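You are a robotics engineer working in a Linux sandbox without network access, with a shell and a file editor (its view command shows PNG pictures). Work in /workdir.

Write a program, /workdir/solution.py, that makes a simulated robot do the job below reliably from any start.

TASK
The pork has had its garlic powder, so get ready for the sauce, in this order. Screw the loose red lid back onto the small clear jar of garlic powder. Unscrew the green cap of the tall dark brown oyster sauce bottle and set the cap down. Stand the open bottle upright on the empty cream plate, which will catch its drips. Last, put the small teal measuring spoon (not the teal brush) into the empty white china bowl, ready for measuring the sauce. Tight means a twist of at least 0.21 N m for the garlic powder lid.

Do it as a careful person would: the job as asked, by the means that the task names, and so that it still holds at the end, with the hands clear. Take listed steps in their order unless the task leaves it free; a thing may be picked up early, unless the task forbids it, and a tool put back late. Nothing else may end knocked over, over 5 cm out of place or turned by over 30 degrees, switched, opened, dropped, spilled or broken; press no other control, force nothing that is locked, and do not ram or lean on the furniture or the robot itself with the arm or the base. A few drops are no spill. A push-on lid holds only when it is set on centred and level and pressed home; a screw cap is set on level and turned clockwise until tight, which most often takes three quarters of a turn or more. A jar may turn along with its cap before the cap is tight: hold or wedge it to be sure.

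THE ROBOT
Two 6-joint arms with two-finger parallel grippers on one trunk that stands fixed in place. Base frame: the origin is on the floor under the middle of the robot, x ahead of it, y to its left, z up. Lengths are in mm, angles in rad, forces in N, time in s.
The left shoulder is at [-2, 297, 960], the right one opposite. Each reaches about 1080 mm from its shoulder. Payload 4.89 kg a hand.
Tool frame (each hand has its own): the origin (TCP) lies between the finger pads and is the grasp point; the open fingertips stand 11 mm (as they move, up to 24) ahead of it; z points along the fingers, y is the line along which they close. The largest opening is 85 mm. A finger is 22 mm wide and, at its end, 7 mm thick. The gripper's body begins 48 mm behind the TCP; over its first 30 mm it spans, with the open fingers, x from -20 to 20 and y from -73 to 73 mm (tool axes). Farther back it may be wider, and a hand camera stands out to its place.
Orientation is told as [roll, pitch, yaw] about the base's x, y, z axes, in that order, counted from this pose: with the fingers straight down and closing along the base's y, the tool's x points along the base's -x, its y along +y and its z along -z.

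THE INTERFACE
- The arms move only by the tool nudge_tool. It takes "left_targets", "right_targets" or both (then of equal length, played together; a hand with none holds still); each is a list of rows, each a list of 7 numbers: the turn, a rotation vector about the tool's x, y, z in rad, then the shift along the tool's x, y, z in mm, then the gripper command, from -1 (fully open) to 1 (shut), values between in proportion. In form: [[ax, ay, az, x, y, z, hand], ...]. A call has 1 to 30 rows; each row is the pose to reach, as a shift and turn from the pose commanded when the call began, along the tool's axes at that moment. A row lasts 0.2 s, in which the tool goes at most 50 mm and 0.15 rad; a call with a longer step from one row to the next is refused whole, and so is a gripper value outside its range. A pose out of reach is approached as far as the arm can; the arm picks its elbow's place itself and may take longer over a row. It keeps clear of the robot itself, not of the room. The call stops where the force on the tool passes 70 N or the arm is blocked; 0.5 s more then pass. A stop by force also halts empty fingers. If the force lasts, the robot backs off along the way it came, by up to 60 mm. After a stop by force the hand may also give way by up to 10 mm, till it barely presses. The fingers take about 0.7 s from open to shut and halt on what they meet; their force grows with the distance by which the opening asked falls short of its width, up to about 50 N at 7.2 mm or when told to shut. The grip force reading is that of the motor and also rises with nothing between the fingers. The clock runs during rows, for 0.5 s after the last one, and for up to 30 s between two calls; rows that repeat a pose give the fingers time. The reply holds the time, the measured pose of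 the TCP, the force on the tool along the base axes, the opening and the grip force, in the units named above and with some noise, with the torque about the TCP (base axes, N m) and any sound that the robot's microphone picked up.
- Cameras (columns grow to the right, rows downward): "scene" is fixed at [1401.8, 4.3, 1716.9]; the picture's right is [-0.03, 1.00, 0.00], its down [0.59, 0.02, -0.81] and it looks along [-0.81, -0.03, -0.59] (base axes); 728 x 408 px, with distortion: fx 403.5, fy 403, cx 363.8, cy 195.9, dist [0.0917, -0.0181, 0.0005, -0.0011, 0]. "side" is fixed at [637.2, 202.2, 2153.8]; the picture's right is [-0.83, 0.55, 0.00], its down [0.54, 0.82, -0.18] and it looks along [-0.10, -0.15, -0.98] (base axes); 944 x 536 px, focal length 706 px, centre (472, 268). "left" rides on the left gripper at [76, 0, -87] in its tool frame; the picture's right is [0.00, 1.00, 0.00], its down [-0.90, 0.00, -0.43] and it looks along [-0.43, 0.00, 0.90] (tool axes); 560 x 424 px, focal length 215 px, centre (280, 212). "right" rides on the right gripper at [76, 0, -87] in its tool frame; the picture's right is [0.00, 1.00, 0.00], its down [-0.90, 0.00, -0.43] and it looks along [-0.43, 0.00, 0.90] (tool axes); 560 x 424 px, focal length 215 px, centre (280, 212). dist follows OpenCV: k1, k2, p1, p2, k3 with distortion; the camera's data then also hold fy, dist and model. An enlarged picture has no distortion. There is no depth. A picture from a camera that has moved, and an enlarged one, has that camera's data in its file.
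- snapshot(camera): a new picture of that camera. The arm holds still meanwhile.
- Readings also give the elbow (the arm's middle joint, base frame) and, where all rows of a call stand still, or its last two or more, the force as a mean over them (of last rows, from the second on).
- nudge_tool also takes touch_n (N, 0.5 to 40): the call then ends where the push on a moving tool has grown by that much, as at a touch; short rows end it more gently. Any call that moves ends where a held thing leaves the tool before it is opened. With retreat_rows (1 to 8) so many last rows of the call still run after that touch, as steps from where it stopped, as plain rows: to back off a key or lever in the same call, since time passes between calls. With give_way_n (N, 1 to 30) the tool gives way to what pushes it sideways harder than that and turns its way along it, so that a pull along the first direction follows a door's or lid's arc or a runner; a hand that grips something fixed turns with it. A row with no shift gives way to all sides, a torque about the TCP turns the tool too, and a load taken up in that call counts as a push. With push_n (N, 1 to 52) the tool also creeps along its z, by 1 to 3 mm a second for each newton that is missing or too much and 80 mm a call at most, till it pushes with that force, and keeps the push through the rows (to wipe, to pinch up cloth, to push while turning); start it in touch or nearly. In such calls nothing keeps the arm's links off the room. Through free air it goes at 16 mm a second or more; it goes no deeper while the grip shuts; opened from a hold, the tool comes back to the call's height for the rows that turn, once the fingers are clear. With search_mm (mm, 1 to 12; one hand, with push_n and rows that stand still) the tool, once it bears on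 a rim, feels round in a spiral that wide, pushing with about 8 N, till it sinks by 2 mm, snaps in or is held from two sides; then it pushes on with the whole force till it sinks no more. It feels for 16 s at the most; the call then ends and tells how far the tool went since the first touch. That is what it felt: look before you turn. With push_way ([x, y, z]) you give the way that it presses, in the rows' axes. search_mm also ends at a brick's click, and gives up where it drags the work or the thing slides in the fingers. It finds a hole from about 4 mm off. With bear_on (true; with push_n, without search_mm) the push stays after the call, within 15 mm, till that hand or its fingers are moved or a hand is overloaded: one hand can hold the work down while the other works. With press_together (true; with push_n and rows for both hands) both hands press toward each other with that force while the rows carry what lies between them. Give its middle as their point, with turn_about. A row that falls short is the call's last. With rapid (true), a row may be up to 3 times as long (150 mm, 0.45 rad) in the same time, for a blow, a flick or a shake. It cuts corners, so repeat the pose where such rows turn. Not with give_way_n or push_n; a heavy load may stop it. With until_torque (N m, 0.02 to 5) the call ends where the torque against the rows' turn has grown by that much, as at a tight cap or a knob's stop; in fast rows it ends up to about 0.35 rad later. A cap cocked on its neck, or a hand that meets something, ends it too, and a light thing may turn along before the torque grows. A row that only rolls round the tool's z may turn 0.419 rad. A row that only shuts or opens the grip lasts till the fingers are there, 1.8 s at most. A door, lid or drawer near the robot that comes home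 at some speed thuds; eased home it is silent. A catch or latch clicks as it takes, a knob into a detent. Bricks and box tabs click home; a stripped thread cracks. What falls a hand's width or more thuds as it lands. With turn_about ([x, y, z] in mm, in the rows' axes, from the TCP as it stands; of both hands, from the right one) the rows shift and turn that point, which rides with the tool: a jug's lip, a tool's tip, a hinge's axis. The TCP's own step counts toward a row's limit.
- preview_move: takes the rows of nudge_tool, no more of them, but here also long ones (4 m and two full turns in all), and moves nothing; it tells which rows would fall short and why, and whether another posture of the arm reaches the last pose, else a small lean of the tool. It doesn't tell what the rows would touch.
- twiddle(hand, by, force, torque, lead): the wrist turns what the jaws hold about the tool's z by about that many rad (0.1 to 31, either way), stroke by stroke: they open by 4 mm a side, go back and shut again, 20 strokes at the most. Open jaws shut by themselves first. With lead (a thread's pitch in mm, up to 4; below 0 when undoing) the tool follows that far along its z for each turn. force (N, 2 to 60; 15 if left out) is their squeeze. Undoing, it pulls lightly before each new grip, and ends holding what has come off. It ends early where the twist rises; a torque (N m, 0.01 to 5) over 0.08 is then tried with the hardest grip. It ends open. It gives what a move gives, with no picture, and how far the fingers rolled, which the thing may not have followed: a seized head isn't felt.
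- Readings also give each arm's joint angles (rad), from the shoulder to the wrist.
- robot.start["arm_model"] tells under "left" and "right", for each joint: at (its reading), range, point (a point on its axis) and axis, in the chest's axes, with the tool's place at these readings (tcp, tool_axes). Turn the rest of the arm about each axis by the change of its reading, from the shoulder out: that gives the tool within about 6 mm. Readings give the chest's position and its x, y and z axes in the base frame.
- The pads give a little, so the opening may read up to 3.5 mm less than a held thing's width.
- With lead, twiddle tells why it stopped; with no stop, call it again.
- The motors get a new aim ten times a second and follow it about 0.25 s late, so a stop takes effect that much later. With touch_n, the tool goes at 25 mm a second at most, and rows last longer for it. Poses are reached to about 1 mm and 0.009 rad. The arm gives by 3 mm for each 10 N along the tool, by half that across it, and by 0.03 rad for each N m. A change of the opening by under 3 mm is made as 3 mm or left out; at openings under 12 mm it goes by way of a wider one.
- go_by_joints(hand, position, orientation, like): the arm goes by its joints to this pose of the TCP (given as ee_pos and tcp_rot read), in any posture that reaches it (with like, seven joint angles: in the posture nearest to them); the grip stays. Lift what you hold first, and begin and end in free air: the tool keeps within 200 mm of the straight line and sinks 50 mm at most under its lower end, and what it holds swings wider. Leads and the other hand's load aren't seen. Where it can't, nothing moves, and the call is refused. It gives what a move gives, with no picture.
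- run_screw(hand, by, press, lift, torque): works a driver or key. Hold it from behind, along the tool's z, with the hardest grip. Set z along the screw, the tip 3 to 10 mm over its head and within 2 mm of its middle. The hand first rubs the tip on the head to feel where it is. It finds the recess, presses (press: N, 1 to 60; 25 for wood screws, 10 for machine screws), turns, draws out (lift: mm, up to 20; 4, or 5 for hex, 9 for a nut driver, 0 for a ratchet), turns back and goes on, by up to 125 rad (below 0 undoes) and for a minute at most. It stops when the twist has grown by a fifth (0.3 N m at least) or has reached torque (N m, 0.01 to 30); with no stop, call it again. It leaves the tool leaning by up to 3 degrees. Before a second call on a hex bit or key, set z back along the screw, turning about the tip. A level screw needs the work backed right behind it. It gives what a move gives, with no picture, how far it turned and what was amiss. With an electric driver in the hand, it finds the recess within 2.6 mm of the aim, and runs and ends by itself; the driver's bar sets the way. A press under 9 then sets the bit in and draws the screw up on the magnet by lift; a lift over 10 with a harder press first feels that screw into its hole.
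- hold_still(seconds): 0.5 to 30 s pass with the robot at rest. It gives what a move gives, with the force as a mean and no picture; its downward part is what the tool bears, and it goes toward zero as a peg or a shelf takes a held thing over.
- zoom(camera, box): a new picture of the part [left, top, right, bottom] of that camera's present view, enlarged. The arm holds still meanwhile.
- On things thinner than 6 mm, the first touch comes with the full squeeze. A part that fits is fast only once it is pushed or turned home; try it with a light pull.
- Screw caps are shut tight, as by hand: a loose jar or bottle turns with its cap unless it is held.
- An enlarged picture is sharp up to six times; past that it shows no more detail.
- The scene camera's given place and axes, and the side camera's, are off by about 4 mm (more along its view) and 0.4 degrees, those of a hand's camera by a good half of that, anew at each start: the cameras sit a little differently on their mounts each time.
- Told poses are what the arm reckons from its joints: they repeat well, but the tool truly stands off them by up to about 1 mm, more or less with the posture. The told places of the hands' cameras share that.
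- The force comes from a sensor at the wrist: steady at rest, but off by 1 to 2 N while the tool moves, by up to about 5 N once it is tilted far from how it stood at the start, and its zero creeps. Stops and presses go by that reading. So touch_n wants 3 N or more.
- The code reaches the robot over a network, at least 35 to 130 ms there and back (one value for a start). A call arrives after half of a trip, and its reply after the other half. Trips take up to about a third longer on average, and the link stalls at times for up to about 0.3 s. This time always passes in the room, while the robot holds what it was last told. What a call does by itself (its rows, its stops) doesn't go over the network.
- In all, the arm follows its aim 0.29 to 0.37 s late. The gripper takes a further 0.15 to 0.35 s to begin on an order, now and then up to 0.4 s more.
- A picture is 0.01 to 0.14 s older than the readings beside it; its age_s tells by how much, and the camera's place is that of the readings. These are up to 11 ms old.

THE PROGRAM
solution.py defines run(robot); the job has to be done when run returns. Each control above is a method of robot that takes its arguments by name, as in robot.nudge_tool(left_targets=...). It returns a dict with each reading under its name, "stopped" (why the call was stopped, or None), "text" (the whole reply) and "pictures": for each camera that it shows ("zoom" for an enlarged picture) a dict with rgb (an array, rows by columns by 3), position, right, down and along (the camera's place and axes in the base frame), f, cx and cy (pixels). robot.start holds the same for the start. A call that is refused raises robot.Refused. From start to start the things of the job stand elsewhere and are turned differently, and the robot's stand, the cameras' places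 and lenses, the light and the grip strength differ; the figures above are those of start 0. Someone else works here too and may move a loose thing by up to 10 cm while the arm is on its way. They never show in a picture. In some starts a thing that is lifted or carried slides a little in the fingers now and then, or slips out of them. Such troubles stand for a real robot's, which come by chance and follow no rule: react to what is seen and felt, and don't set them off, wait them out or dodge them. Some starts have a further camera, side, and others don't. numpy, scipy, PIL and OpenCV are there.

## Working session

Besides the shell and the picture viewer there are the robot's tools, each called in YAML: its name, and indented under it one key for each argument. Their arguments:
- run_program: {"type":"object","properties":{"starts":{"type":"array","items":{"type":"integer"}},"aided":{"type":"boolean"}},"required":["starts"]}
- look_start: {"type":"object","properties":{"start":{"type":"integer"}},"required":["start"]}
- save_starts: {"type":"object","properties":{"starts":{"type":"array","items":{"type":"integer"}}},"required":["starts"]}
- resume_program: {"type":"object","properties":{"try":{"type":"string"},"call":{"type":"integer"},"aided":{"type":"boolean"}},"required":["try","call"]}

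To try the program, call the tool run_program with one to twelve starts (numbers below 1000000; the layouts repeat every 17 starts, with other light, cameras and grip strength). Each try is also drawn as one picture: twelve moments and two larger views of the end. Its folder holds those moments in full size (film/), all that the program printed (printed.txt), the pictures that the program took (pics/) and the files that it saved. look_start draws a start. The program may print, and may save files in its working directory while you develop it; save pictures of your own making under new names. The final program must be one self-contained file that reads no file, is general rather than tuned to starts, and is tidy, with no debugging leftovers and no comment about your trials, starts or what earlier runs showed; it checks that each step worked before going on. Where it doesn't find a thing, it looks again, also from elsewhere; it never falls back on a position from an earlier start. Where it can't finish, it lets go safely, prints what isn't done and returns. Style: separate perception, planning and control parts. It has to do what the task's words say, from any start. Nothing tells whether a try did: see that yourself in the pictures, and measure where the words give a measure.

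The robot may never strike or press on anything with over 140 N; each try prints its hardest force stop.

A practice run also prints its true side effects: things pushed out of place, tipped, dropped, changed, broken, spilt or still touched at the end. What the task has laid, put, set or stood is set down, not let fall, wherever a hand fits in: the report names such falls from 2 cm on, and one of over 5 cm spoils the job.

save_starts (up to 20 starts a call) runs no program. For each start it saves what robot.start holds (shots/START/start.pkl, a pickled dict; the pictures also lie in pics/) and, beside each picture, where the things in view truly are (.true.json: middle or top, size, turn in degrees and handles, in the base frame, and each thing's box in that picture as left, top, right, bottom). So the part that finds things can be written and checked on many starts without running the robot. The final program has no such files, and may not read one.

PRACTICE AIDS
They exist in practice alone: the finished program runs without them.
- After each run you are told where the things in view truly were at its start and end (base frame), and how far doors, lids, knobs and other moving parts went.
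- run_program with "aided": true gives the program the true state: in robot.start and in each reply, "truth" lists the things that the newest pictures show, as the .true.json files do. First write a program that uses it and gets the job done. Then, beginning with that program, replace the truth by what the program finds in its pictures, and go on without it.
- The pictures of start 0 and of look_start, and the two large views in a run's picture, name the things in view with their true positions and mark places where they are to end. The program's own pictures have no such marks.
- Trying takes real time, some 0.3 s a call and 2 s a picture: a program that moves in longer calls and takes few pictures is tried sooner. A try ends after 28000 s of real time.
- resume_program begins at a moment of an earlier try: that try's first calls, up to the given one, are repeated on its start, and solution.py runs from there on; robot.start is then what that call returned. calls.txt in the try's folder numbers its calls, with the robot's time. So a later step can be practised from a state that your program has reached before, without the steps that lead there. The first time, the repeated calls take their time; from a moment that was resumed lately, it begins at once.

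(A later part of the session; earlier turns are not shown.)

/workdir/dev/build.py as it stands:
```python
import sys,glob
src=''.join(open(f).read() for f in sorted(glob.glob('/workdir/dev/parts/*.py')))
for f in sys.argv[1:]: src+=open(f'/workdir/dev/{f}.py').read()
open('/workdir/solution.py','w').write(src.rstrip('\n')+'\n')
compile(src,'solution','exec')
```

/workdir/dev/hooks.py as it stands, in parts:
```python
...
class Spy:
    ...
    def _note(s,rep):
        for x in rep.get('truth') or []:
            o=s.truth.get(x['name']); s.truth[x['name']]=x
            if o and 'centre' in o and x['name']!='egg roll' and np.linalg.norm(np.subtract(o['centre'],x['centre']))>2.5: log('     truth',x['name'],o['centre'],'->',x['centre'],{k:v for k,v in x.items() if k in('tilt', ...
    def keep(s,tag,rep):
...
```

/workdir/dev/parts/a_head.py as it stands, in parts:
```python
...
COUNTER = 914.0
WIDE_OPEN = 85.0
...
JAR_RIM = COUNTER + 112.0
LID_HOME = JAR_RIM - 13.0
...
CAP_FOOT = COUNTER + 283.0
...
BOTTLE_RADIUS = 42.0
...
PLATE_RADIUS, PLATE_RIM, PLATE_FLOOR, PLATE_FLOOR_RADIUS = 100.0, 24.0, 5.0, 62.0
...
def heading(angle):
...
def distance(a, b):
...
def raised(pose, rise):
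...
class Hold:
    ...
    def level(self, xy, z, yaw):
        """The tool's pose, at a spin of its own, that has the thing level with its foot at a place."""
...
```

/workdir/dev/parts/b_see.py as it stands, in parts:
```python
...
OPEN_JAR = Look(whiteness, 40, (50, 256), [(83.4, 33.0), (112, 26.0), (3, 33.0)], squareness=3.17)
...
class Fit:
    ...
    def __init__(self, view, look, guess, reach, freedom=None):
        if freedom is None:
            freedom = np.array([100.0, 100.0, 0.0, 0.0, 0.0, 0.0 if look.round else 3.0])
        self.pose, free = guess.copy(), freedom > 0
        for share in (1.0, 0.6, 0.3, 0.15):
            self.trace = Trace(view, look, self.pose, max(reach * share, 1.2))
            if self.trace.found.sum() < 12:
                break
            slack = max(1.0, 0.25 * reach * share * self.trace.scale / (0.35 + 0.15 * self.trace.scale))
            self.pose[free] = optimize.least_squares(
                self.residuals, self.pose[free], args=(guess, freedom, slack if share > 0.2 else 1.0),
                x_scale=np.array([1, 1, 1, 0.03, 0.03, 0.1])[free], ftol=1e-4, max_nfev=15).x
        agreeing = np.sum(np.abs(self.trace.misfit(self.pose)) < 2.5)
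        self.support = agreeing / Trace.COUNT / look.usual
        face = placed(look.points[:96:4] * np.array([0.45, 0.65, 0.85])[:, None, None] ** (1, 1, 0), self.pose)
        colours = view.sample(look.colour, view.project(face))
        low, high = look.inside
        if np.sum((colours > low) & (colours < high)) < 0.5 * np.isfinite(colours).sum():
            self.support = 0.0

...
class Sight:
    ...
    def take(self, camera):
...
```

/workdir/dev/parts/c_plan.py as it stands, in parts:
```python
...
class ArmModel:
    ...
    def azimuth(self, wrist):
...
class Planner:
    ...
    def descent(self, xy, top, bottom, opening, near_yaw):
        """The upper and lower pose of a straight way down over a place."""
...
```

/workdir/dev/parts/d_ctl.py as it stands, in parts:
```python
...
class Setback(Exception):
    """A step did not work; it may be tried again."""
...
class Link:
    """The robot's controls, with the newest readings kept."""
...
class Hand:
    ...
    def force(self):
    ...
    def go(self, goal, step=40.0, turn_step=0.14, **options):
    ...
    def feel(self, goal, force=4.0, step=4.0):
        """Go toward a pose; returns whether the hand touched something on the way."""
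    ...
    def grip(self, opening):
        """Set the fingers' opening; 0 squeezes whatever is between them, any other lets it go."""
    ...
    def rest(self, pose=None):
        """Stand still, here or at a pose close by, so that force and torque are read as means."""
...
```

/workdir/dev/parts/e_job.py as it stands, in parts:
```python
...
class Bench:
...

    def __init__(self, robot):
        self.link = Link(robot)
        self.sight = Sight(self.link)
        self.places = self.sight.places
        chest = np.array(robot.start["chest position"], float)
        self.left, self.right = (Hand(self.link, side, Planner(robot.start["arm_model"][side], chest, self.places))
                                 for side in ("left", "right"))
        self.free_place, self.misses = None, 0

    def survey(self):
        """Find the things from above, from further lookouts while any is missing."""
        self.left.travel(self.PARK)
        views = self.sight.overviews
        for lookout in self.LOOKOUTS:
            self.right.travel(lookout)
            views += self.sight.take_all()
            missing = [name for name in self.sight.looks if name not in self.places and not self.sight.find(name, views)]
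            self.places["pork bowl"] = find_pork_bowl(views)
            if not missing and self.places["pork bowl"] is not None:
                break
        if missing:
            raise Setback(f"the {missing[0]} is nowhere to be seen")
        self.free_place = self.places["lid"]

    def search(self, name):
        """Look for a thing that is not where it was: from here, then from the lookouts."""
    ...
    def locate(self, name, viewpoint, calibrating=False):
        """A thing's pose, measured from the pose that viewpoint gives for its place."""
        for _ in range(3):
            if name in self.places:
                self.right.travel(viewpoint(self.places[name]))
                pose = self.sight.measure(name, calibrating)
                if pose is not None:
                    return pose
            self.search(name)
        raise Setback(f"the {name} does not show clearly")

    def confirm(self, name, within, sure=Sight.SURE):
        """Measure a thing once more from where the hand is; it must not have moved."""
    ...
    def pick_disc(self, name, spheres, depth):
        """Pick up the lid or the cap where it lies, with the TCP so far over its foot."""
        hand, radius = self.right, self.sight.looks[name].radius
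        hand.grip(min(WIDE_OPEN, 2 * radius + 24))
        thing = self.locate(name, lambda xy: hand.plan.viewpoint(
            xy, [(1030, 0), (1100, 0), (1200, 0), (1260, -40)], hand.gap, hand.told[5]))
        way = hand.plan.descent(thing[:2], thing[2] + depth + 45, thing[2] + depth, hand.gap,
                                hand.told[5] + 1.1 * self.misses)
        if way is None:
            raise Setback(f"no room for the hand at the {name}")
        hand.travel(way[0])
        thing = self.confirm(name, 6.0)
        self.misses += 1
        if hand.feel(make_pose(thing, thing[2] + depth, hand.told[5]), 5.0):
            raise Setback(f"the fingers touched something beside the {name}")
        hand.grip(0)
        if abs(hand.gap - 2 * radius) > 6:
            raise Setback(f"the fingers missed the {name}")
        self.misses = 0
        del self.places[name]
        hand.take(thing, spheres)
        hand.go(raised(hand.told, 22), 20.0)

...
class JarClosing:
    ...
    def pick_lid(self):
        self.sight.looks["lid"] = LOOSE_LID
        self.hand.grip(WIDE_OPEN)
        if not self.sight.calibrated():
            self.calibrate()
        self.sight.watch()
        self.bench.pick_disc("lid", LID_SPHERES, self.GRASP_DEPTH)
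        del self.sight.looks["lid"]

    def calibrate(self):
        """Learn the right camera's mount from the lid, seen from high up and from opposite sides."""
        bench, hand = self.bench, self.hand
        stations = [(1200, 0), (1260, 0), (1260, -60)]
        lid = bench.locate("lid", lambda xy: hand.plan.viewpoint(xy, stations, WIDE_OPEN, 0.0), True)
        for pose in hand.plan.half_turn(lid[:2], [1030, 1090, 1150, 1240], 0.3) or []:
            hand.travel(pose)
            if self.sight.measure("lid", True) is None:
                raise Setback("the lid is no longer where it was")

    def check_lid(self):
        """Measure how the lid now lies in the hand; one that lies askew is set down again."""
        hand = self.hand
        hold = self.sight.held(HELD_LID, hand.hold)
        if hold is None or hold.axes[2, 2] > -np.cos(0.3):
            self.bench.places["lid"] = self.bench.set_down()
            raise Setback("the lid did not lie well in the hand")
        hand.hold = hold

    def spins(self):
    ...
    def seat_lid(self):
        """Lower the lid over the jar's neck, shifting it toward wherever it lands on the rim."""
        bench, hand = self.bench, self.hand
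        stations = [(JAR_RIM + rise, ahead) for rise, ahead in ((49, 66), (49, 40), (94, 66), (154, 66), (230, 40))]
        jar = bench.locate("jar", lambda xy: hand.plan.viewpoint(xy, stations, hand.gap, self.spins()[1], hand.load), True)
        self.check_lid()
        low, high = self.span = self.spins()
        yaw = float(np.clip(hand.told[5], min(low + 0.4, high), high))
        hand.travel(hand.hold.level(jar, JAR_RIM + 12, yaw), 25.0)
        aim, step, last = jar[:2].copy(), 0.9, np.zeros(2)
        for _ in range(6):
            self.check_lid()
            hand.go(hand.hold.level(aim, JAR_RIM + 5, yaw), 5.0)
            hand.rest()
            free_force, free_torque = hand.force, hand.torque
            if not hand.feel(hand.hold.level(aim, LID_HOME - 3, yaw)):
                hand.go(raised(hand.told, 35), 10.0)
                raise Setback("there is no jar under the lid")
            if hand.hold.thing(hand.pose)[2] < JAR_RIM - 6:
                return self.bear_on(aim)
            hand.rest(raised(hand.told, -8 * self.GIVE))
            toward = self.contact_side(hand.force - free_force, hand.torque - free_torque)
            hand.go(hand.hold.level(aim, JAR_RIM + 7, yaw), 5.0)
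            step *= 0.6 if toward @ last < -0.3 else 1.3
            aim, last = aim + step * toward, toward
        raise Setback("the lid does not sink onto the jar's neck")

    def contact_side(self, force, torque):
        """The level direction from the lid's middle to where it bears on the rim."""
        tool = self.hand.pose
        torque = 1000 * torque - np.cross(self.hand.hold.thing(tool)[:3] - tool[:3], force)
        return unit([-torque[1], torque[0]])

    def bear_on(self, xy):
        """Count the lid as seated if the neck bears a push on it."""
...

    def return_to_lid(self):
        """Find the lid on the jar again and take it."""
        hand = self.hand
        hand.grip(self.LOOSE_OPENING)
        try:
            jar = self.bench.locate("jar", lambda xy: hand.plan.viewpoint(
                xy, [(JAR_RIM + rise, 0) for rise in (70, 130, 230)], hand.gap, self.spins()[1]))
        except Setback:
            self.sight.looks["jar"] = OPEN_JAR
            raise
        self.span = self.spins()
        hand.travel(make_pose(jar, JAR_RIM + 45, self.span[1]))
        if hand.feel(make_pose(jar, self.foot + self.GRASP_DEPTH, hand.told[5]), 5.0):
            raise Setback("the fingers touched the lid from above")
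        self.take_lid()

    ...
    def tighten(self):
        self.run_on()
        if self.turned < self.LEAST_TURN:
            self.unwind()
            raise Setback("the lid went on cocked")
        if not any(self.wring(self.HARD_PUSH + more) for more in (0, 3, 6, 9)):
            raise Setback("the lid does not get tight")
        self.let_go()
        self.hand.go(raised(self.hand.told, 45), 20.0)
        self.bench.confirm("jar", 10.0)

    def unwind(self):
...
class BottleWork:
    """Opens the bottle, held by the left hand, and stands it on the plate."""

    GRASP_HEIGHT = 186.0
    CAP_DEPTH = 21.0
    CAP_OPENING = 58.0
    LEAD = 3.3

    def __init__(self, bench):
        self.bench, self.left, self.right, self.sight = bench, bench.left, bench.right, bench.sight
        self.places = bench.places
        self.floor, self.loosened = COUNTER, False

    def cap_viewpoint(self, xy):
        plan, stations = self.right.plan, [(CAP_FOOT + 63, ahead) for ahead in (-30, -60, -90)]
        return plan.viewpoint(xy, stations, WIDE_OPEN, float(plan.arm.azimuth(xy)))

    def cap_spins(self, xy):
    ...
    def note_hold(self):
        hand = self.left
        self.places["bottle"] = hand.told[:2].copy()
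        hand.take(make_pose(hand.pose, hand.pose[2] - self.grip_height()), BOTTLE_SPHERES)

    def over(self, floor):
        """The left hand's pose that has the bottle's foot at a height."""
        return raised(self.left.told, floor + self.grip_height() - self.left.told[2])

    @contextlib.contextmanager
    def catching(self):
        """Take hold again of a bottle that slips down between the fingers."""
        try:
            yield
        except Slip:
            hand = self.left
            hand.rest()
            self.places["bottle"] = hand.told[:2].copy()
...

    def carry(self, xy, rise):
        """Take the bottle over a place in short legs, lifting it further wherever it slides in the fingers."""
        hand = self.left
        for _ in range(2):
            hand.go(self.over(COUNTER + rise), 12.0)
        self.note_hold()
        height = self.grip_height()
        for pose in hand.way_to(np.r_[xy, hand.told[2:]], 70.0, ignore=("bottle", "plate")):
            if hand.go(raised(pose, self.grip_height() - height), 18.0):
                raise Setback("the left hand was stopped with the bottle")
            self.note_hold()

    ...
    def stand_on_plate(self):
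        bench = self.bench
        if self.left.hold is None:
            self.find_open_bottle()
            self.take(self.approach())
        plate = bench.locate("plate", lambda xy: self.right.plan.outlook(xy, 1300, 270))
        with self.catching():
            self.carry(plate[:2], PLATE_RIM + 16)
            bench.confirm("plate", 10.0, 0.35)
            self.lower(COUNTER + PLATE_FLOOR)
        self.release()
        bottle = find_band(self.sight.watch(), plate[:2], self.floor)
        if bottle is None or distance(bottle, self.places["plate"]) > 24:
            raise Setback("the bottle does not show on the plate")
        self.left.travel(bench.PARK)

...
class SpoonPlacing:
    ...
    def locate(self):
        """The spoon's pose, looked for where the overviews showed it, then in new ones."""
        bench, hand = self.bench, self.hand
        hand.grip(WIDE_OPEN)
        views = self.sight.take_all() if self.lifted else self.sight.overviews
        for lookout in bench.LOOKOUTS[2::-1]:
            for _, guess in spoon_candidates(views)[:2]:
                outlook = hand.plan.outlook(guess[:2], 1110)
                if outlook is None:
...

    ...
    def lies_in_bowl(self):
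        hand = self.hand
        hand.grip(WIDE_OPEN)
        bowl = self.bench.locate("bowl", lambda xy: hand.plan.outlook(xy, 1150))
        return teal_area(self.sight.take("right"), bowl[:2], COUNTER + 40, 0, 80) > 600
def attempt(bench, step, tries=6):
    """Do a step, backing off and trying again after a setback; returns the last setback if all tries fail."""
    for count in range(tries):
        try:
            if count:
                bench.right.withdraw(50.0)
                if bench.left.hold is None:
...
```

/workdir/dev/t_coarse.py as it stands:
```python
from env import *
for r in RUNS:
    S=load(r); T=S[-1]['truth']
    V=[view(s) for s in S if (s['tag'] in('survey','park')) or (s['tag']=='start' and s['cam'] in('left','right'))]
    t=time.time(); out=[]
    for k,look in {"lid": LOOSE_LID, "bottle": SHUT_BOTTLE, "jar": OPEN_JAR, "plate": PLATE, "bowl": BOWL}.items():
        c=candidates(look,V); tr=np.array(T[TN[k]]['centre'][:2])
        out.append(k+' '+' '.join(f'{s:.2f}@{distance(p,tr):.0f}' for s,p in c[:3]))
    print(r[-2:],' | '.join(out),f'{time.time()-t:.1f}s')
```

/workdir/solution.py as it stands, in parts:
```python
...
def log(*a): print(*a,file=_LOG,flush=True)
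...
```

```bash
cd /workdir/dev && python3 - <<'E'
p='parts/e_job.py'; s=open(p).read()
def rep(a,b):
    global s
    assert s.count(a)==1,(s.count(a),a)
    s=s.replace(a,b)
rep('''
    def __init__(self, robot):
        self.link = Link(robot)''','''    SWERVES = (0.0, 1.3, -1.3, 2.4, -2.4)

    def __init__(self, robot):
        self.link = Link(robot)''')
rep('''    def survey(self):''','''    def varied(self, yaw):
        """A spin of the tool, changed after each miss so that things are seen and taken another way."""
        return yaw + self.SWERVES[self.misses % len(self.SWERVES)]

    def viewpoint(self, xy, stations, yaw):
        hand = self.right
        return hand.plan.viewpoint(xy, stations, hand.gap, self.varied(yaw), hand.load)

    def outlook(self, xy, z, back=0.0):
        return self.right.plan.outlook(xy, z, back + 45 * (self.misses % 3))

    def survey(self):''')
rep('''                    return pose
            self.search(name)''','''                    return pose
                self.misses += 1
            self.search(name)''')
rep('''        thing = self.locate(name, lambda xy: hand.plan.viewpoint(
            xy, [(1030, 0), (1100, 0), (1200, 0), (1260, -40)], hand.gap, hand.told[5]))
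        way = hand.plan.descent(thing[:2], thing[2] + depth + 45, thing[2] + depth, hand.gap,
                                hand.told[5] + 1.1 * self.misses)
''','''        stations = [(1030, 0), (1100, 0), (1200, 0), (1260, -40)]
        thing = self.locate(name, lambda xy: self.viewpoint(xy, stations, hand.told[5]))
        way = hand.plan.descent(thing[:2], thing[2] + depth + 45, thing[2] + depth, hand.gap, hand.told[5])
''')
rep('''        self.misses += 1
        if hand.feel''','''        if hand.feel''')
rep('''        self.misses = 0
        del self.places[name]''','''        del self.places[name]''')
rep("lambda xy: hand.plan.viewpoint(xy, stations, WIDE_OPEN, 0.0), True)","lambda xy: bench.viewpoint(xy, stations, 0.0), True)")
rep("lambda xy: hand.plan.viewpoint(xy, stations, hand.gap, self.spins()[1], hand.load), True)","lambda xy: bench.viewpoint(xy, stations, self.spins()[1]), True)")
i=s.index("        for _ in range(6):\n            self.check_lid()"); j=s.index("    def contact_side(")
s=s[:i]+'''        for _ in range(10):
            self.check_lid()
            hand.go(hand.hold.level(aim, JAR_RIM + 5, yaw), 5.0)
            hand.rest()
            free_force, free_torque = hand.force, hand.torque
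            if self.sinks(aim):
                return self.bear_on(aim)
            hand.rest(raised(hand.told, -8 * self.GIVE))
            if hand.force[2] - free_force[2] < 3 and self.sinks(aim):
                return self.bear_on(aim)
            toward = self.contact_side(hand.force - free_force, hand.torque - free_torque)
            hand.go(hand.hold.level(aim, JAR_RIM + 7, yaw), 5.0)
            step = float(np.clip(step * (0.6 if toward @ last < -0.3 else 1.3), 0.5, 2.5))
            aim, last = aim + step * toward, toward
        raise Setback("the lid does not sink onto the jar's neck")

    def sinks(self, xy):
        """Lower the lid till it touches; returns whether it has gone past the jar's rim."""
        hand = self.hand
        if not hand.feel(hand.hold.level(xy, LID_HOME - 3, hand.told[5])):
            hand.go(raised(hand.told, 35), 10.0)
            raise Setback("there is no jar under the lid")
        return hand.hold.thing(hand.pose)[2] < JAR_RIM - 6

'''+s[j:]
i=s.index("    def return_to_lid("); j=s.index("        self.span = self.spins()\n        hand.travel")
s=s[:i]+'''    def see_lid_on_jar(self):
        """The lid's pose on the jar; if it does not show there, the jar counts as open again."""
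        stations = [(JAR_RIM + rise, 0) for rise in (70, 130, 230)]
        try:
            return self.bench.locate("jar", lambda xy: self.bench.viewpoint(xy, stations, self.hand.told[5]))
        except Setback:
            self.sight.looks["jar"] = OPEN_JAR
            raise

    def return_to_lid(self):
        hand = self.hand
        hand.grip(self.LOOSE_OPENING)
        jar = self.see_lid_on_jar()
'''+s[j:]
rep('''        self.hand.go(raised(self.hand.told, 45), 20.0)
        self.bench.confirm("jar", 10.0)
''','''        self.hand.go(raised(self.hand.told, 60), 20.0)
        self.see_lid_on_jar()
''')
rep('''        plan, stations = self.right.plan, [(CAP_FOOT + 63, ahead) for ahead in (-30, -60, -90)]
        return plan.viewpoint(xy, stations, WIDE_OPEN, float(plan.arm.azimuth(xy)))
''','''        stations = [(CAP_FOOT + 63, ahead) for ahead in (-30, -60, -90)]
        return self.bench.viewpoint(xy, stations, float(self.right.plan.arm.azimuth(xy)))
''')
rep("lambda xy: self.right.plan.outlook(xy, 1300, 270))","lambda xy: bench.outlook(xy, 1300, 270))")
rep("outlook = hand.plan.outlook(guess[:2], 1110)","outlook = bench.outlook(guess[:2], 1110)")
rep("lambda xy: hand.plan.outlook(xy, 1150))","lambda xy: self.bench.outlook(xy, 1150))")
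rep('''        hand = self.hand
        hand.grip(WIDE_OPEN)
        bowl = self.bench''','''        self.hand.grip(WIDE_OPEN)
        bowl = self.bench''')
rep('''    for count in range(tries):
        try:
''','''    for count in range(tries):
        bench.misses = count
        try:
''')
rep("            self.carry(plate[:2], PLATE_RIM + 16)\n","            self.carry(plate[:2] - self.FOOT_SWING * heading(self.left.told[5]), PLATE_RIM + 16)\n")
rep("    GRASP_HEIGHT = 186.0\n","    GRASP_HEIGHT = 186.0\n    FOOT_SWING = 6.0  # the foot of a bottle held by its tapering part swings away from the hand\n")
i=s.index("    @contextlib.contextmanager"); j=s.index("    def carry(")
s=s[:i]+'''    def catch(self):
        """Take hold again of a bottle that has slipped down between the fingers."""
        hand = self.left
        hand.rest()
        self.places["bottle"] = hand.told[:2].copy()
        out = distance(hand.told, self.places["plate"])
        self.floor = COUNTER + (PLATE_FLOOR if out < PLATE_RADIUS else 0.0)
        if hand.gap < 35:
            raise Setback("the bottle is no longer between the fingers")
        if PLATE_FLOOR_RADIUS - BOTTLE_RADIUS < out < PLATE_RADIUS + BOTTLE_RADIUS:
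            self.note_hold()
        else:
            hand.grip(WIDE_OPEN)
            self.take(raised(hand.told, self.floor + self.GRASP_HEIGHT - hand.told[2]))

    @contextlib.contextmanager
    def catching(self):
        try:
            yield
        except Slip:
            self.catch()
            raise

'''+s[j:]
open(p,'w').write(s)
p='parts/b_see.py'; s=open(p).read()
rep("< 0.5 * np.isfinite(colours).sum()","< 0.3 * np.isfinite(colours).sum()")
open(p,'w').write(s)
p='hooks.py'; s=open(p).read()
rep("np.linalg.norm(np.subtract(o['centre'],x['centre']))>2.5:","(np.linalg.norm(np.subtract(o['centre'],x['centre']))>2.5 or abs((o.get('tilt') or 0)-(x.get('tilt') or 0))>1.5):")
open(p,'w').write(s)
E
python3 t_coarse.py && cd .. && python3 dev/build.py hooks dev_run
```

```text
17 lid 1.67@6 | bottle 2.97@1 0.20@233 0.16@283 | jar 2.55@2 0.22@350 | plate 3.70@1 0.31@404 0.18@602 | bowl 2.58@2 0.51@335 0.44@251 4.2s
18 lid 2.96@3 | bottle 3.75@4 0.27@424 0.18@263 | jar 3.65@2 0.21@13 0.11@293 | plate 4.45@6 0.14@418 0.14@579 | bowl 3.93@7 0.61@342 0.52@240 4.3s
19 lid 3.08@2 | bottle 2.45@1 0.26@463 0.22@223 | jar 3.60@2 0.36@288 0.34@255 | plate 4.03@1 0.14@573 0.10@569 | bowl 3.63@2 0.47@216 0.40@260 4.0s
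20 lid 3.37@5 | bottle 3.86@1 0.18@77 0.16@459 | jar 4.31@2 0.15@480 | plate 4.45@0 0.27@404 0.17@595 | bowl 3.69@3 0.44@335 0.42@246 4.3s
21 lid 2.54@7 | bottle 3.89@1 0.44@107 0.37@495 | jar 3.24@3 0.39@338 0.10@286 | plate 4.31@2 0.21@333 0.13@415 | bowl 2.99@4 0.49@207 0.48@364 3.8s
22 lid 2.70@1 | bottle 4.21@2 0.20@103 | jar 3.61@1 0.25@239 0.22@247 | plate 4.12@1 0.15@411 0.14@607 | bowl 3.50@3 0.61@341 0.42@205 5.0s
23 lid 2.23@3 | bottle 2.99@1 0.73@492 0.21@222 | jar 3.78@0 0.30@358 0.11@32 | plate 4.56@2 0.12@593 0.10@404 | bowl 3.32@2 0.59@270 0.51@259 6.5s
24 lid 2.33@5 | bottle 2.42@7 0.17@274 0.16@573 | jar 3.42@4 0.41@365 0.21@306 | plate 3.20@5 0.14@533 0.11@419 | bowl 3.77@6 0.52@395 0.40@276 4.6s
25 lid 2.24@4 | bottle 4.09@3 0.60@393 0.30@335 | jar 2.74@5 0.12@276 | plate 4.45@5 0.17@406 | bowl 3.51@4 0.65@341 0.49@260 5.6s
```

run_program:
  starts: [27,28,30,31,32,33,34,36,37,38,39,48]
  aided: true

```text
start 27: the program ran to its end; ended at 217 s after 126 calls; force stops 0; side effects: none; picture: runs/018_start27/film.png
truly, at the start (base frame, mm): garlic powder jar middle [468.0, -55.0, 970.0], turned 140.0 degrees; oyster sauce bottle middle [571.0, 51.0, 1061.0], turned -90.0 degrees; flowered plate middle [750.0, 180.0, 926.0], turned 90.0 degrees; teal measuring spoon middle [837.0, -384.0, 917.0], turned -115.0 degrees; white bowl middle [825.0, -40.0, 957.0], turned 90.0 degrees; oyster sauce cap middle [571.0, 51.0, 1204.0], turned -90.0 degrees
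truly, at the end (base frame, mm): garlic powder jar middle [468.0, -54.0, 970.0], turned 140.0 degrees; oyster sauce bottle middle [746.0, 182.0, 1066.0], turned -90.0 degrees; flowered plate middle [750.0, 180.0, 926.0], turned 90.0 degrees; teal measuring spoon middle [811.0, -28.0, 952.0], turned -30.0 degrees; white bowl middle [824.0, -39.0, 957.0], turned 90.0 degrees; garlic powder lid middle [468.0, -54.0, 1021.0], turned -102.0 degrees; oyster sauce cap middle [655.0, -56.0, 921.0], turned 153.0 degrees; frosted glass bowl middle [624.0, -380.0, 992.0], turned 90.0 degrees
truly, parts that move: kitchen scale tare button slides from 0 (shut) to 2 (open) mm: -0 at the start, -0 to -0 on the way, -0 at the end
calls 126 t 217.1

start 28: the program ran to its end; ended at 213 s after 130 calls; force stops 0; side effects: none; picture: runs/018_start28/film.png
truly, at the start (base frame, mm): garlic powder jar middle [464.0, -44.0, 970.0], turned 7.0 degrees; oyster sauce bottle middle [573.0, 66.0, 1061.0], turned -131.0 degrees; flowered plate middle [750.0, 180.0, 926.0], turned 90.0 degrees; teal measuring spoon middle [855.0, -370.0, 917.0], turned 27.0 degrees; white bowl middle [825.0, -40.0, 957.0], turned 90.0 degrees; oyster sauce cap middle [573.0, 66.0, 1204.0], turned -131.0 degrees
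truly, at the end (base frame, mm): garlic powder jar middle [463.0, -44.0, 970.0], turned 6.0 degrees; oyster sauce bottle middle [743.0, 181.0, 1066.0], turned -131.0 degrees; flowered plate middle [750.0, 180.0, 926.0], turned 90.0 degrees; teal measuring spoon middle [826.0, -39.0, 949.0], turned 158.0 degrees; white bowl middle [825.0, -40.0, 957.0], turned 90.0 degrees; garlic powder lid middle [463.0, -44.0, 1021.0], turned -77.0 degrees; oyster sauce cap middle [663.0, -60.0, 921.0], turned 115.0 degrees; frosted glass bowl middle [624.0, -380.0, 992.0], turned 90.0 degrees
calls 130 t 212.6

start 30: the program ran to its end; ended at 215 s after 126 calls; force stops 0; side effects: none; picture: runs/018_start30/film.png
truly, at the start (base frame, mm): garlic powder jar middle [557.0, -65.0, 970.0], turned 96.0 degrees; oyster sauce bottle middle [585.0, 51.0, 1061.0], turned -73.0 degrees; flowered plate middle [800.0, 180.0, 926.0], turned 90.0 degrees; teal measuring spoon middle [964.0, -324.0, 917.0], turned -97.0 degrees; white bowl middle [875.0, -40.0, 957.0], turned 90.0 degrees; oyster sauce cap middle [585.0, 51.0, 1204.0], turned -73.0 degrees
truly, at the end (base frame, mm): garlic powder jar middle [557.0, -66.0, 970.0], turned 97.0 degrees; oyster sauce bottle middle [792.0, 183.0, 1066.0], turned -74.0 degrees; flowered plate middle [800.0, 180.0, 926.0], turned 90.0 degrees; teal measuring spoon middle [881.0, -27.0, 952.0], turned -116.0 degrees; white bowl middle [875.0, -40.0, 957.0], turned 90.0 degrees; garlic powder lid middle [557.0, -66.0, 1021.0], turned -58.0 degrees; oyster sauce cap middle [706.0, -56.0, 921.0], turned 171.0 degrees; frosted glass bowl middle [674.0, -380.0, 992.0], turned 90.0 degrees
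truly, parts that move: kitchen scale tare button slides from 0 (shut) to 2 (open) mm: -0 at the start, -0 to -0 on the way, -0 at the end
calls 126 t 215.4

start 31: the program ran to its end; ended at 227 s after 133 calls; force stops 0; side effects: none; picture: runs/018_start31/film.png
truly, at the start (base frame, mm): garlic powder jar middle [545.0, -55.0, 970.0], turned -164.0 degrees; oyster sauce bottle middle [620.0, 40.0, 1061.0], turned 90.0 degrees; flowered plate middle [800.0, 180.0, 926.0], turned 90.0 degrees; teal measuring spoon middle [890.0, -294.0, 917.0], turned -164.0 degrees; white bowl middle [875.0, -40.0, 957.0], turned 90.0 degrees; oyster sauce cap middle [620.0, 40.0, 1204.0], turned 90.0 degrees
truly, at the end (base frame, mm): garlic powder jar middle [546.0, -55.0, 970.0], turned -161.0 degrees; oyster sauce bottle middle [798.0, 182.0, 1066.0], turned 90.0 degrees; flowered plate middle [800.0, 180.0, 926.0], turned 90.0 degrees; teal measuring spoon middle [884.0, -32.0, 955.0], turned -128.0 degrees; white bowl middle [875.0, -40.0, 957.0], turned 90.0 degrees; garlic powder lid middle [546.0, -55.0, 1021.0], turned -59.0 degrees; oyster sauce cap middle [715.0, -62.0, 921.0], turned -21.0 degrees; frosted glass bowl middle [674.0, -380.0, 992.0], turned 90.0 degrees
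calls 133 t 227.0

start 32: the program ran to its end; ended at 209 s after 128 calls; force stops 0; side effects: none; picture: runs/018_start32/film.png
truly, at the start (base frame, mm): garlic powder jar middle [485.0, -65.0, 970.0], turned 105.0 degrees; oyster sauce bottle middle [539.0, 67.0, 1061.0], turned -164.0 degrees; flowered plate middle [750.0, 230.0, 926.0], turned 90.0 degrees; teal measuring spoon middle [858.0, -246.0, 917.0], turned -38.0 degrees; white bowl middle [825.0, 10.0, 957.0], turned 90.0 degrees; oyster sauce cap middle [539.0, 67.0, 1204.0], turned -164.0 degrees
truly, at the end (base frame, mm): garlic powder jar middle [484.0, -65.0, 970.0], turned 107.0 degrees; oyster sauce bottle middle [742.0, 231.0, 1066.0], turned -167.0 degrees; flowered plate middle [750.0, 230.0, 926.0], turned 90.0 degrees; teal measuring spoon middle [828.0, 16.0, 953.0], turned -122.0 degrees; white bowl middle [825.0, 10.0, 957.0], turned 90.0 degrees; garlic powder lid middle [484.0, -65.0, 1021.0], turned -62.0 degrees; frosted glass bowl middle [624.0, -330.0, 992.0], turned 90.0 degrees; oyster sauce cap middle [661.0, -7.0, 921.0], turned 84.0 degrees; cutting board middle [566.0, -322.0, 922.0], turned 98.0 degrees
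truly, parts that move: kitchen scale tare button slides from 0 (shut) to 2 (open) mm: -0 at the start, -0 to -0 on the way, -0 at the end
calls 128 t 208.8

start 33: the program ran to its end; ended at 224 s after 132 calls; force stops 0; side effects: none; picture: runs/018_start33/film.png
truly, at the start (base frame, mm): garlic powder jar middle [445.0, 9.0, 970.0], turned 136.0 degrees; oyster sauce bottle middle [570.0, 90.0, 1061.0], turned 90.0 degrees; flowered plate middle [750.0, 230.0, 926.0], turned 90.0 degrees; teal measuring spoon middle [805.0, -301.0, 917.0], turned 82.0 degrees; white bowl middle [825.0, 10.0, 957.0], turned 90.0 degrees; oyster sauce cap middle [570.0, 90.0, 1204.0], turned 90.0 degrees
truly, at the end (base frame, mm): garlic powder jar middle [444.0, 10.0, 970.0], turned 137.0 degrees; oyster sauce bottle middle [754.0, 226.0, 1066.0], turned 91.0 degrees; flowered plate middle [750.0, 230.0, 926.0], turned 90.0 degrees; teal measuring spoon middle [812.0, 9.0, 953.0], turned 179.0 degrees; white bowl middle [825.0, 10.0, 957.0], turned 90.0 degrees; garlic powder lid middle [444.0, 10.0, 1021.0], turned -78.0 degrees; frosted glass bowl middle [624.0, -330.0, 992.0], turned 90.0 degrees; oyster sauce cap middle [663.0, -9.0, 921.0], turned -23.0 degrees; cutting board middle [566.0, -322.0, 922.0], turned 98.0 degrees
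calls 132 t 224.4

start 34: the program ran to its end; ended at 236 s after 137 calls; force stops 0; side effects: none; picture: runs/018_start34/film.png
truly, at the start (base frame, mm): garlic powder jar middle [485.0, -65.0, 970.0], turned 105.0 degrees; oyster sauce bottle middle [469.0, 41.0, 1061.0], turned -1.0 degrees; flowered plate middle [750.0, 230.0, 926.0], turned 90.0 degrees; teal measuring spoon middle [854.0, -282.0, 917.0], turned 1.0 degrees; white bowl middle [825.0, 10.0, 957.0], turned 90.0 degrees; oyster sauce cap middle [469.0, 41.0, 1204.0], turned -1.0 degrees
truly, at the end (base frame, mm): garlic powder jar middle [485.0, -65.0, 970.0], turned 105.0 degrees; oyster sauce bottle middle [752.0, 228.0, 1066.0], turned -1.0 degrees; flowered plate middle [750.0, 230.0, 926.0], turned 90.0 degrees; teal measuring spoon middle [828.0, 13.0, 951.0], turned 40.0 degrees; white bowl middle [825.0, 10.0, 957.0], turned 90.0 degrees; garlic powder lid middle [485.0, -65.0, 1021.0], turned -28.0 degrees; frosted glass bowl middle [624.0, -330.0, 992.0], turned 90.0 degrees; oyster sauce cap middle [658.0, -9.0, 921.0], turned -114.0 degrees; cutting board middle [566.0, -322.0, 922.0], turned 99.0 degrees
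truly, parts that move: kitchen scale tare button slides from 0 (shut) to 2 (open) mm: -0 at the start, -0 to -0 on the way, -0 at the end
calls 137 t 235.6

start 36: the program ran to its end; ended at 261 s after 161 calls; force stops 0; side effects: none; picture: runs/018_start36/film.png
truly, at the start (base frame, mm): garlic powder jar middle [517.0, -116.0, 970.0], turned -84.0 degrees; oyster sauce bottle middle [544.0, -17.0, 1061.0], turned 101.0 degrees; flowered plate middle [750.0, 130.0, 926.0], turned 90.0 degrees; teal measuring spoon middle [857.0, -357.0, 917.0], turned -96.0 degrees; white bowl middle [825.0, -90.0, 957.0], turned 90.0 degrees; oyster sauce cap middle [544.0, -17.0, 1204.0], turned 101.0 degrees
truly, at the end (base frame, mm): garlic powder jar middle [518.0, -114.0, 970.0], turned -99.0 degrees; oyster sauce bottle middle [749.0, 130.0, 1066.0], turned 101.0 degrees; flowered plate middle [750.0, 130.0, 926.0], turned 90.0 degrees; teal measuring spoon middle [827.0, -86.0, 951.0], turned -103.0 degrees; white bowl middle [825.0, -90.0, 957.0], turned 90.0 degrees; garlic powder lid middle [518.0, -114.0, 1021.0], turned -176.0 degrees; oyster sauce cap middle [657.0, -110.0, 921.0], turned 13.0 degrees; frosted glass bowl middle [624.0, -430.0, 992.0], turned 90.0 degrees
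truly, parts that move: kitchen scale tare button slides from 0 (shut) to 2 (open) mm: -0 at the start, -0 to -0 on the way, -0 at the end
!! [107] what the left hand held has slipped out
calls 161 t 261.1

start 37: the program ran to its end; ended at 247 s after 145 calls; force stops 0; side effects: none; picture: runs/018_start37/film.png
truly, at the start (base frame, mm): garlic powder jar middle [496.0, -72.0, 970.0], turned -167.0 degrees; oyster sauce bottle middle [541.0, 46.0, 1061.0], turned 25.0 degrees; flowered plate middle [750.0, 180.0, 926.0], turned 90.0 degrees; teal measuring spoon middle [875.0, -309.0, 917.0], turned -115.0 degrees; white bowl middle [825.0, -40.0, 957.0], turned 90.0 degrees; oyster sauce cap middle [541.0, 46.0, 1204.0], turned 25.0 degrees
truly, at the end (base frame, mm): garlic powder jar middle [497.0, -71.0, 970.0], turned -168.0 degrees; oyster sauce bottle middle [741.0, 182.0, 1066.0], turned 26.0 degrees; flowered plate middle [750.0, 180.0, 926.0], turned 90.0 degrees; teal measuring spoon middle [825.0, -37.0, 950.0], turned -99.0 degrees; white bowl middle [825.0, -40.0, 957.0], turned 90.0 degrees; garlic powder lid middle [497.0, -71.0, 1021.0], turned -56.0 degrees; oyster sauce cap middle [660.0, -63.0, 921.0], turned -90.0 degrees; frosted glass bowl middle [624.0, -380.0, 992.0], turned 90.0 degrees
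truly, parts that move: kitchen scale tare button slides from 0 (shut) to 2 (open) mm: -0 at the start, -0 to -0 on the way, -0 at the end
calls 145 t 246.8

start 38: the program ran to its end; ended at 232 s after 139 calls; force stops 0; side effects: none; picture: runs/018_start38/film.png
truly, at the start (base frame, mm): garlic powder jar middle [441.0, -76.0, 970.0], turned 75.0 degrees; oyster sauce bottle middle [467.0, 47.0, 1061.0], turned 155.0 degrees; flowered plate middle [700.0, 180.0, 926.0], turned 90.0 degrees; teal measuring spoon middle [817.0, -381.0, 917.0], turned -84.0 degrees; white bowl middle [775.0, -40.0, 957.0], turned 90.0 degrees; oyster sauce cap middle [467.0, 47.0, 1204.0], turned 155.0 degrees; frosted glass bowl middle [574.0, -380.0, 992.0], turned 90.0 degrees
truly, at the end (base frame, mm): garlic powder jar middle [441.0, -77.0, 970.0], turned 77.0 degrees; oyster sauce bottle middle [702.0, 179.0, 1066.0], turned 155.0 degrees; flowered plate middle [700.0, 180.0, 926.0], turned 90.0 degrees; teal measuring spoon middle [775.0, -38.0, 947.0], turned -90.0 degrees; white bowl middle [775.0, -40.0, 957.0], turned 90.0 degrees; garlic powder lid middle [441.0, -77.0, 1021.0], turned -37.0 degrees; oyster sauce cap middle [613.0, -60.0, 921.0], turned 38.0 degrees; frosted glass bowl middle [574.0, -380.0, 992.0], turned 90.0 degrees
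!! [115] the spoon is no longer where it was
calls 139 t 231.5

start 39: the program ran to its end; ended at 226 s after 131 calls; force stops 0; side effects: none; picture: runs/018_start39/film.png
truly, at the start (base frame, mm): garlic powder jar middle [487.0, -66.0, 970.0], turned 12.0 degrees; oyster sauce bottle middle [490.0, 51.0, 1061.0], turned -148.0 degrees; flowered plate middle [700.0, 180.0, 926.0], turned 90.0 degrees; teal measuring spoon middle [785.0, -318.0, 917.0], turned 142.0 degrees; white bowl middle [775.0, -40.0, 957.0], turned 90.0 degrees; oyster sauce cap middle [490.0, 51.0, 1204.0], turned -148.0 degrees
truly, at the end (base frame, mm): garlic powder jar middle [487.0, -66.0, 970.0], turned 12.0 degrees; oyster sauce bottle middle [706.0, 177.0, 1066.0], turned -148.0 degrees; flowered plate middle [700.0, 180.0, 926.0], turned 90.0 degrees; teal measuring spoon middle [779.0, -46.0, 953.0], turned 133.0 degrees; white bowl middle [775.0, -40.0, 957.0], turned 90.0 degrees; garlic powder lid middle [487.0, -66.0, 1021.0], turned -69.0 degrees; oyster sauce cap middle [610.0, -57.0, 921.0], turned 118.0 degrees; frosted glass bowl middle [574.0, -380.0, 992.0], turned 90.0 degrees
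truly, parts that move: kitchen scale tare button slides from 0 (shut) to 2 (open) mm: -0 at the start, -0 to -0 on the way, -0 at the end
calls 131 t 226.2

start 48: the program ran to its end; ended at 232 s after 135 calls; force stops 0; side effects: none; picture: runs/018_start48/film.png
truly, at the start (base frame, mm): garlic powder jar middle [545.0, -55.0, 970.0], turned -164.0 degrees; oyster sauce bottle middle [620.0, 40.0, 1061.0], turned 90.0 degrees; flowered plate middle [800.0, 180.0, 926.0], turned 90.0 degrees; teal measuring spoon middle [890.0, -293.0, 917.0], turned -164.0 degrees; white bowl middle [875.0, -40.0, 957.0], turned 90.0 degrees; oyster sauce cap middle [620.0, 40.0, 1204.0], turned 90.0 degrees
truly, at the end (base frame, mm): garlic powder jar middle [547.0, -54.0, 970.0], turned -165.0 degrees; oyster sauce bottle middle [794.0, 180.0, 1066.0], turned 90.0 degrees; flowered plate middle [800.0, 180.0, 926.0], turned 90.0 degrees; teal measuring spoon middle [881.0, -30.0, 955.0], turned -127.0 degrees; white bowl middle [874.0, -40.0, 957.0], turned 90.0 degrees; garlic powder lid middle [547.0, -54.0, 1021.0], turned -57.0 degrees; oyster sauce cap middle [709.0, -56.0, 921.0], turned -20.0 degrees; frosted glass bowl middle [674.0, -380.0, 992.0], turned 90.0 degrees
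truly, parts that move: kitchen scale tare button slides from 0 (shut) to 2 (open) mm: -0 at the start, -0 to -0 on the way, -0 at the end
calls 135 t 232.1
```

```bash
cd /workdir; cp solution.py dev/sol_018.py; cat > dev/summ.py <<'E'
import sys,glob,re
for d in sorted(glob.glob(f'/workdir/runs/{sys.argv[1]}_start*'),key=lambda d:int(d.split('start')[1])):
    L=[l for l in open(d+'/log.txt') if 'egg roll' not in l]; T=''.join(L)
    turns=re.findall(r'## (?:turn|wring) \((\w+), (-?\d+)\)',T)
    tilt=[int(float(x)) for x in re.findall(r"truth oyster sauce bottle.*'tilt': (\d+)",T)]
    sups=[(n,float(s)) for n,s in re.findall(r"## measure \('(\w+)'.*'sup', ([\d.]+)",T) if float(s)<0.72]
    held=[float(s) for s in re.findall(r"## held .*'sup', ([\d.]+)",T)]
    print(d.split('start')[1],'rim',T.count('contact_side'),'turn',' '.join(a[0]+b for a,b in turns),'btilt',max(tilt or[0]),'lowsup',sups,'held',min(held or [9]),'teal',re.findall(r'## teal_area (\d+)',T),'setb',T.count('SETBACK'))
E
python3 dev/summ.py 018; grep -v "egg roll" runs/018_start36/log.txt | sed -n "/turn (False/,/wring (True/p" | cut -c1-190 | head -40
```

```text
27 rim 0 turn F146 T252 T263 T263 btilt 1 lowsup [('cap', 0.67)] held 0.72 teal ['1688'] setb 0
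28 rim 0 turn F149 T251 T261 T261 btilt 0 lowsup [('jar', 0.0), ('plate', 0.67)] held 0.83 teal ['2124'] setb 0
30 rim 0 turn F126 T251 T262 T262 btilt 0 lowsup [] held 0.83 teal ['2092'] setb 0
31 rim 0 turn F132 T252 T258 T258 btilt 2 lowsup [('cap', 0.67)] held 0.85 teal ['2148'] setb 0
32 rim 0 turn F149 T251 T261 T261 btilt 1 lowsup [('cap', 0.7)] held 0.81 teal ['2316'] setb 0
33 rim 0 turn F143 T249 T260 T260 btilt 6 lowsup [('cap', 0.68)] held 0.83 teal ['1588'] setb 0
34 rim 0 turn F115 F229 T254 T261 T261 btilt 3 lowsup [('cap', 0.68)] held 0.83 teal ['2164'] setb 0
36 rim 1 turn F23 F138 F252 T266 T275 T275 btilt 1 lowsup [('plate', 0.53), ('plate', 0.36)] held 0.74 teal ['1952'] setb 1
37 rim 3 turn F132 T251 T261 T261 btilt 0 lowsup [] held 0.47 teal ['1900'] setb 0
38 rim 0 turn F149 T255 T259 T259 btilt 2 lowsup [] held 0.69 teal ['2072'] setb 1
39 rim 0 turn F126 F252 T255 T262 T262 btilt 4 lowsup [] held 0.81 teal ['2212'] setb 0
48 rim 0 turn F138 T254 T262 T262 btilt 0 lowsup [('bowl', 0.67)] held 0.83 teal ['2260'] setb 0
## turn (False, 23)
     truth garlic powder jar [517.0, -115.0, 971.0] -> [517.0, -113.0, 971.0] {'yaw': -86.0, 'tilt': 3}
     truth garlic powder lid [517.0, -116.0, 1024.0] -> [517.0, -116.0, 1025.0] {'yaw': 76.0, 'tilt': 3}
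  [42] t57.2 r n2 p[517.7 -115.9 1036.6] r[0.051 -0.017 0.34] F[-0.1 0.2 -0.6] T[-0.04 0.0 -0.01] g63.6/47.6   
     truth garlic powder jar [517.0, -113.0, 971.0] -> [516.0, -110.0, 970.0] {'yaw': -86.0, 'tilt': 0}
     truth garlic powder lid [517.0, -116.0, 1025.0] -> [516.0, -110.0, 1024.0] {'yaw': 77.0, 'tilt': 0}
  [43] t58.5 r n1 p[517.7 -116.0 1036.7] r[0.051 -0.017 0.34] F[-0.1 -0.2 0.4] T[0.03 -0.01 0.0] g77.2/0.1   
  [44] t62.3 r n15 p[518.1 -114.9 1036.2] r[-0.003 -0.002 2.339] F[0.5 -0.7 0.5] T[0.1 0.08 -0.01] g77.2/0.0   
  [45] t64.4 r n1 p[518.2 -114.9 1036.5] r[-0.003 -0.002 2.337] F[0.7 -0.4 0.6] T[0.06 0.1 -0.01] g63.6/47.6   
  [46] t65.5 r n2 p[518.4 -114.8 1036.3] r[-0.003 -0.002 2.337] F[-1.6 -2.0 22.5] T[-0.03 0.41 -0.01] g63.6/47.4   
     truth garlic powder jar [515.0, -111.0, 970.0] -> [523.0, -110.0, 970.0] {'yaw': -99.0, 'tilt': 0}
     truth garlic powder lid [515.0, -111.0, 1024.0] -> [523.0, -111.0, 1023.0] {'yaw': -38.0, 'tilt': 0}
  [47] t71.6 r n21 p[518.1 -112.3 1035.2] r[0.003 -0.009 0.344] F[-0.9 4.2 19.3] T[0.15 0.04 0.06] g63.6/47.5 {'until_torque': 0.15}  
## turn (False, 138)
     truth garlic powder jar [523.0, -110.0, 970.0] -> [523.0, -113.0, 970.0] {'yaw': -99.0, 'tilt': 0}
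  [48] t72.8 r n2 p[518.2 -114.6 1035.5] r[0.0 -0.003 0.34] F[0.5 0.7 1.4] T[0.01 0.05 0.01] g63.6/47.6   
  [49] t74.1 r n1 p[518.2 -114.6 1036.5] r[0.0 -0.003 0.34] F[-0.1 -0.2 1.0] T[0.04 0.01 0.0] g77.6/0.0   
  [50] t77.8 r n15 p[518.4 -114.5 1036.0] r[0.004 -0.004 2.34] F[0.9 -0.4 0.6] T[0.06 0.14 0.0] g77.6/0.1   
     truth garlic powder jar [523.0, -113.0, 970.0] -> [520.0, -116.0, 970.0] {'yaw': -100.0, 'tilt': 0}
     truth garlic powder lid [523.0, -113.0, 1023.0] -> [520.0, -116.0, 1023.0] {'yaw': -39.0, 'tilt': 0}
  [51] t80.0 r n1 p[518.5 -114.4 1036.4] r[0.004 -0.004 2.339] F[0.9 -0.3 0.5] T[0.05 0.15 0.0] g63.6/47.3   
  [52] t81.1 r n2 p[518.6 -114.3 1036.3] r[0.002 -0.002 2.339] F[-2.0 -2.0 22.5] T[-0.04 0.34 -0.01] g63.6/47.8   
  [53] t86.0 r n21 p[520.6 -115.3 1035.1] r[-0.002 -0.007 0.342] F[4.9 -1.8 19.2] T[0.04 0.05 0.03] g63.6/47.7 {'until_torque': 0.15}  
## turn (False, 252)
     truth garlic powder jar [520.0, -116.0, 970.0] -> [517.0, -116.0, 971.0] {'yaw': -101.0, 'tilt': 0}
  [54] t87.3 r n2 p[518.3 -115.1 1035.7] r[0.0 0.0 0.34] F[0.8 -1.0 0.0] T[0.16 0.1 -0.01] g63.6/47.5   
  [55] t88.8 r n1 p[518.4 -115.1 1035.7] r[0.002 0.0 0.34] F[0.0 -0.9 0.2] T[0.15 0.01 0.0] g77.6/0.0   
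  [56] t92.5 r n15 p[518.6 -115.1 1035.9] r[-0.002 -0.005 2.342] F[-0.2 -0.2 0.5] T[0.04 -0.02 0.0] g77.6/0.1   
  [57] t94.5 r n1 p[518.0 -114.8 1036.2] r[0.0 -0.005 2.342] F[-0.1 -0.2 0.6] T[0.05 0.02 0.0] g63.6/47.0   
  [58] t95.6 r n2 p[518.0 -114.7 1036.1] r[-0.002 -0.004 2.342] F[-2.5 -1.4 20.8] T[-0.05 0.19 0.0] g63.6/47.5   
  [59] t97.1 r n21 p[518.1 -114.7 1036.0] r[-0.002 -0.003 2.089] F[1.1 -0.9 1.8] T[0.16 0.03 -0.02] g63.6/47.1 {'until_torque': 0.15} row 4 (right hand): the torque grew by the amount asked 
## turn (True, 266)
  [60] t98.0 r n1 p[518.1 -114.7 1036.0] r[-0.002 -0.003 2.089] F[1.3 -1.1 1.5] T[0.22 0.08 -0.01] g63.6/47.4   
  [61] t99.3 r n1 p[518.1 -114.7 1036.1] r[-0.002 -0.003 2.089] F[0.3 -1.1 0.7] T[0.17 0.03 0.0] g77.6/0.1   
  [62] t100.2 r n1 p[518.1 -114.7 1036.0] r[-0.002 -0.003 2.089] F[0.5 -1.4 1.0] T[0.21 0.07 0.0] g77.6/0.1   
  [63] t102.4 r n1 p[518.2 -114.5 1036.4] r[-0.004 -0.003 2.089] F[0.6 -1.2 3.0] T[0.16 0.11 -0.01] g63.6/46.8   
  [64] t103.9 r n4 p[518.3 -114.5 1036.4] r[-0.004 -0.003 2.089] F[0.4 -1.0 3.2] T[0.13 0.07 0.0] g63.6/46.9   
  [65] t105.4 r n4 p[518.3 -114.4 1036.2] r[-0.004 -0.002 2.089] F[-4.0 -3.8 41.1] T[0.01 0.48 -0.02] g63.6/47.6   
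  [66] t108.0 r n18 p[519.3 -114.7 1036.4] r[-0.005 0.0 1.944] F[0.9 0.3 2.7] T[0.0 -0.04 -0.02] g63.6/46.9 {'until_torque': 0.33} row 5 (right hand): the torque grew by the amount asked 
## turn (True, 275)
```

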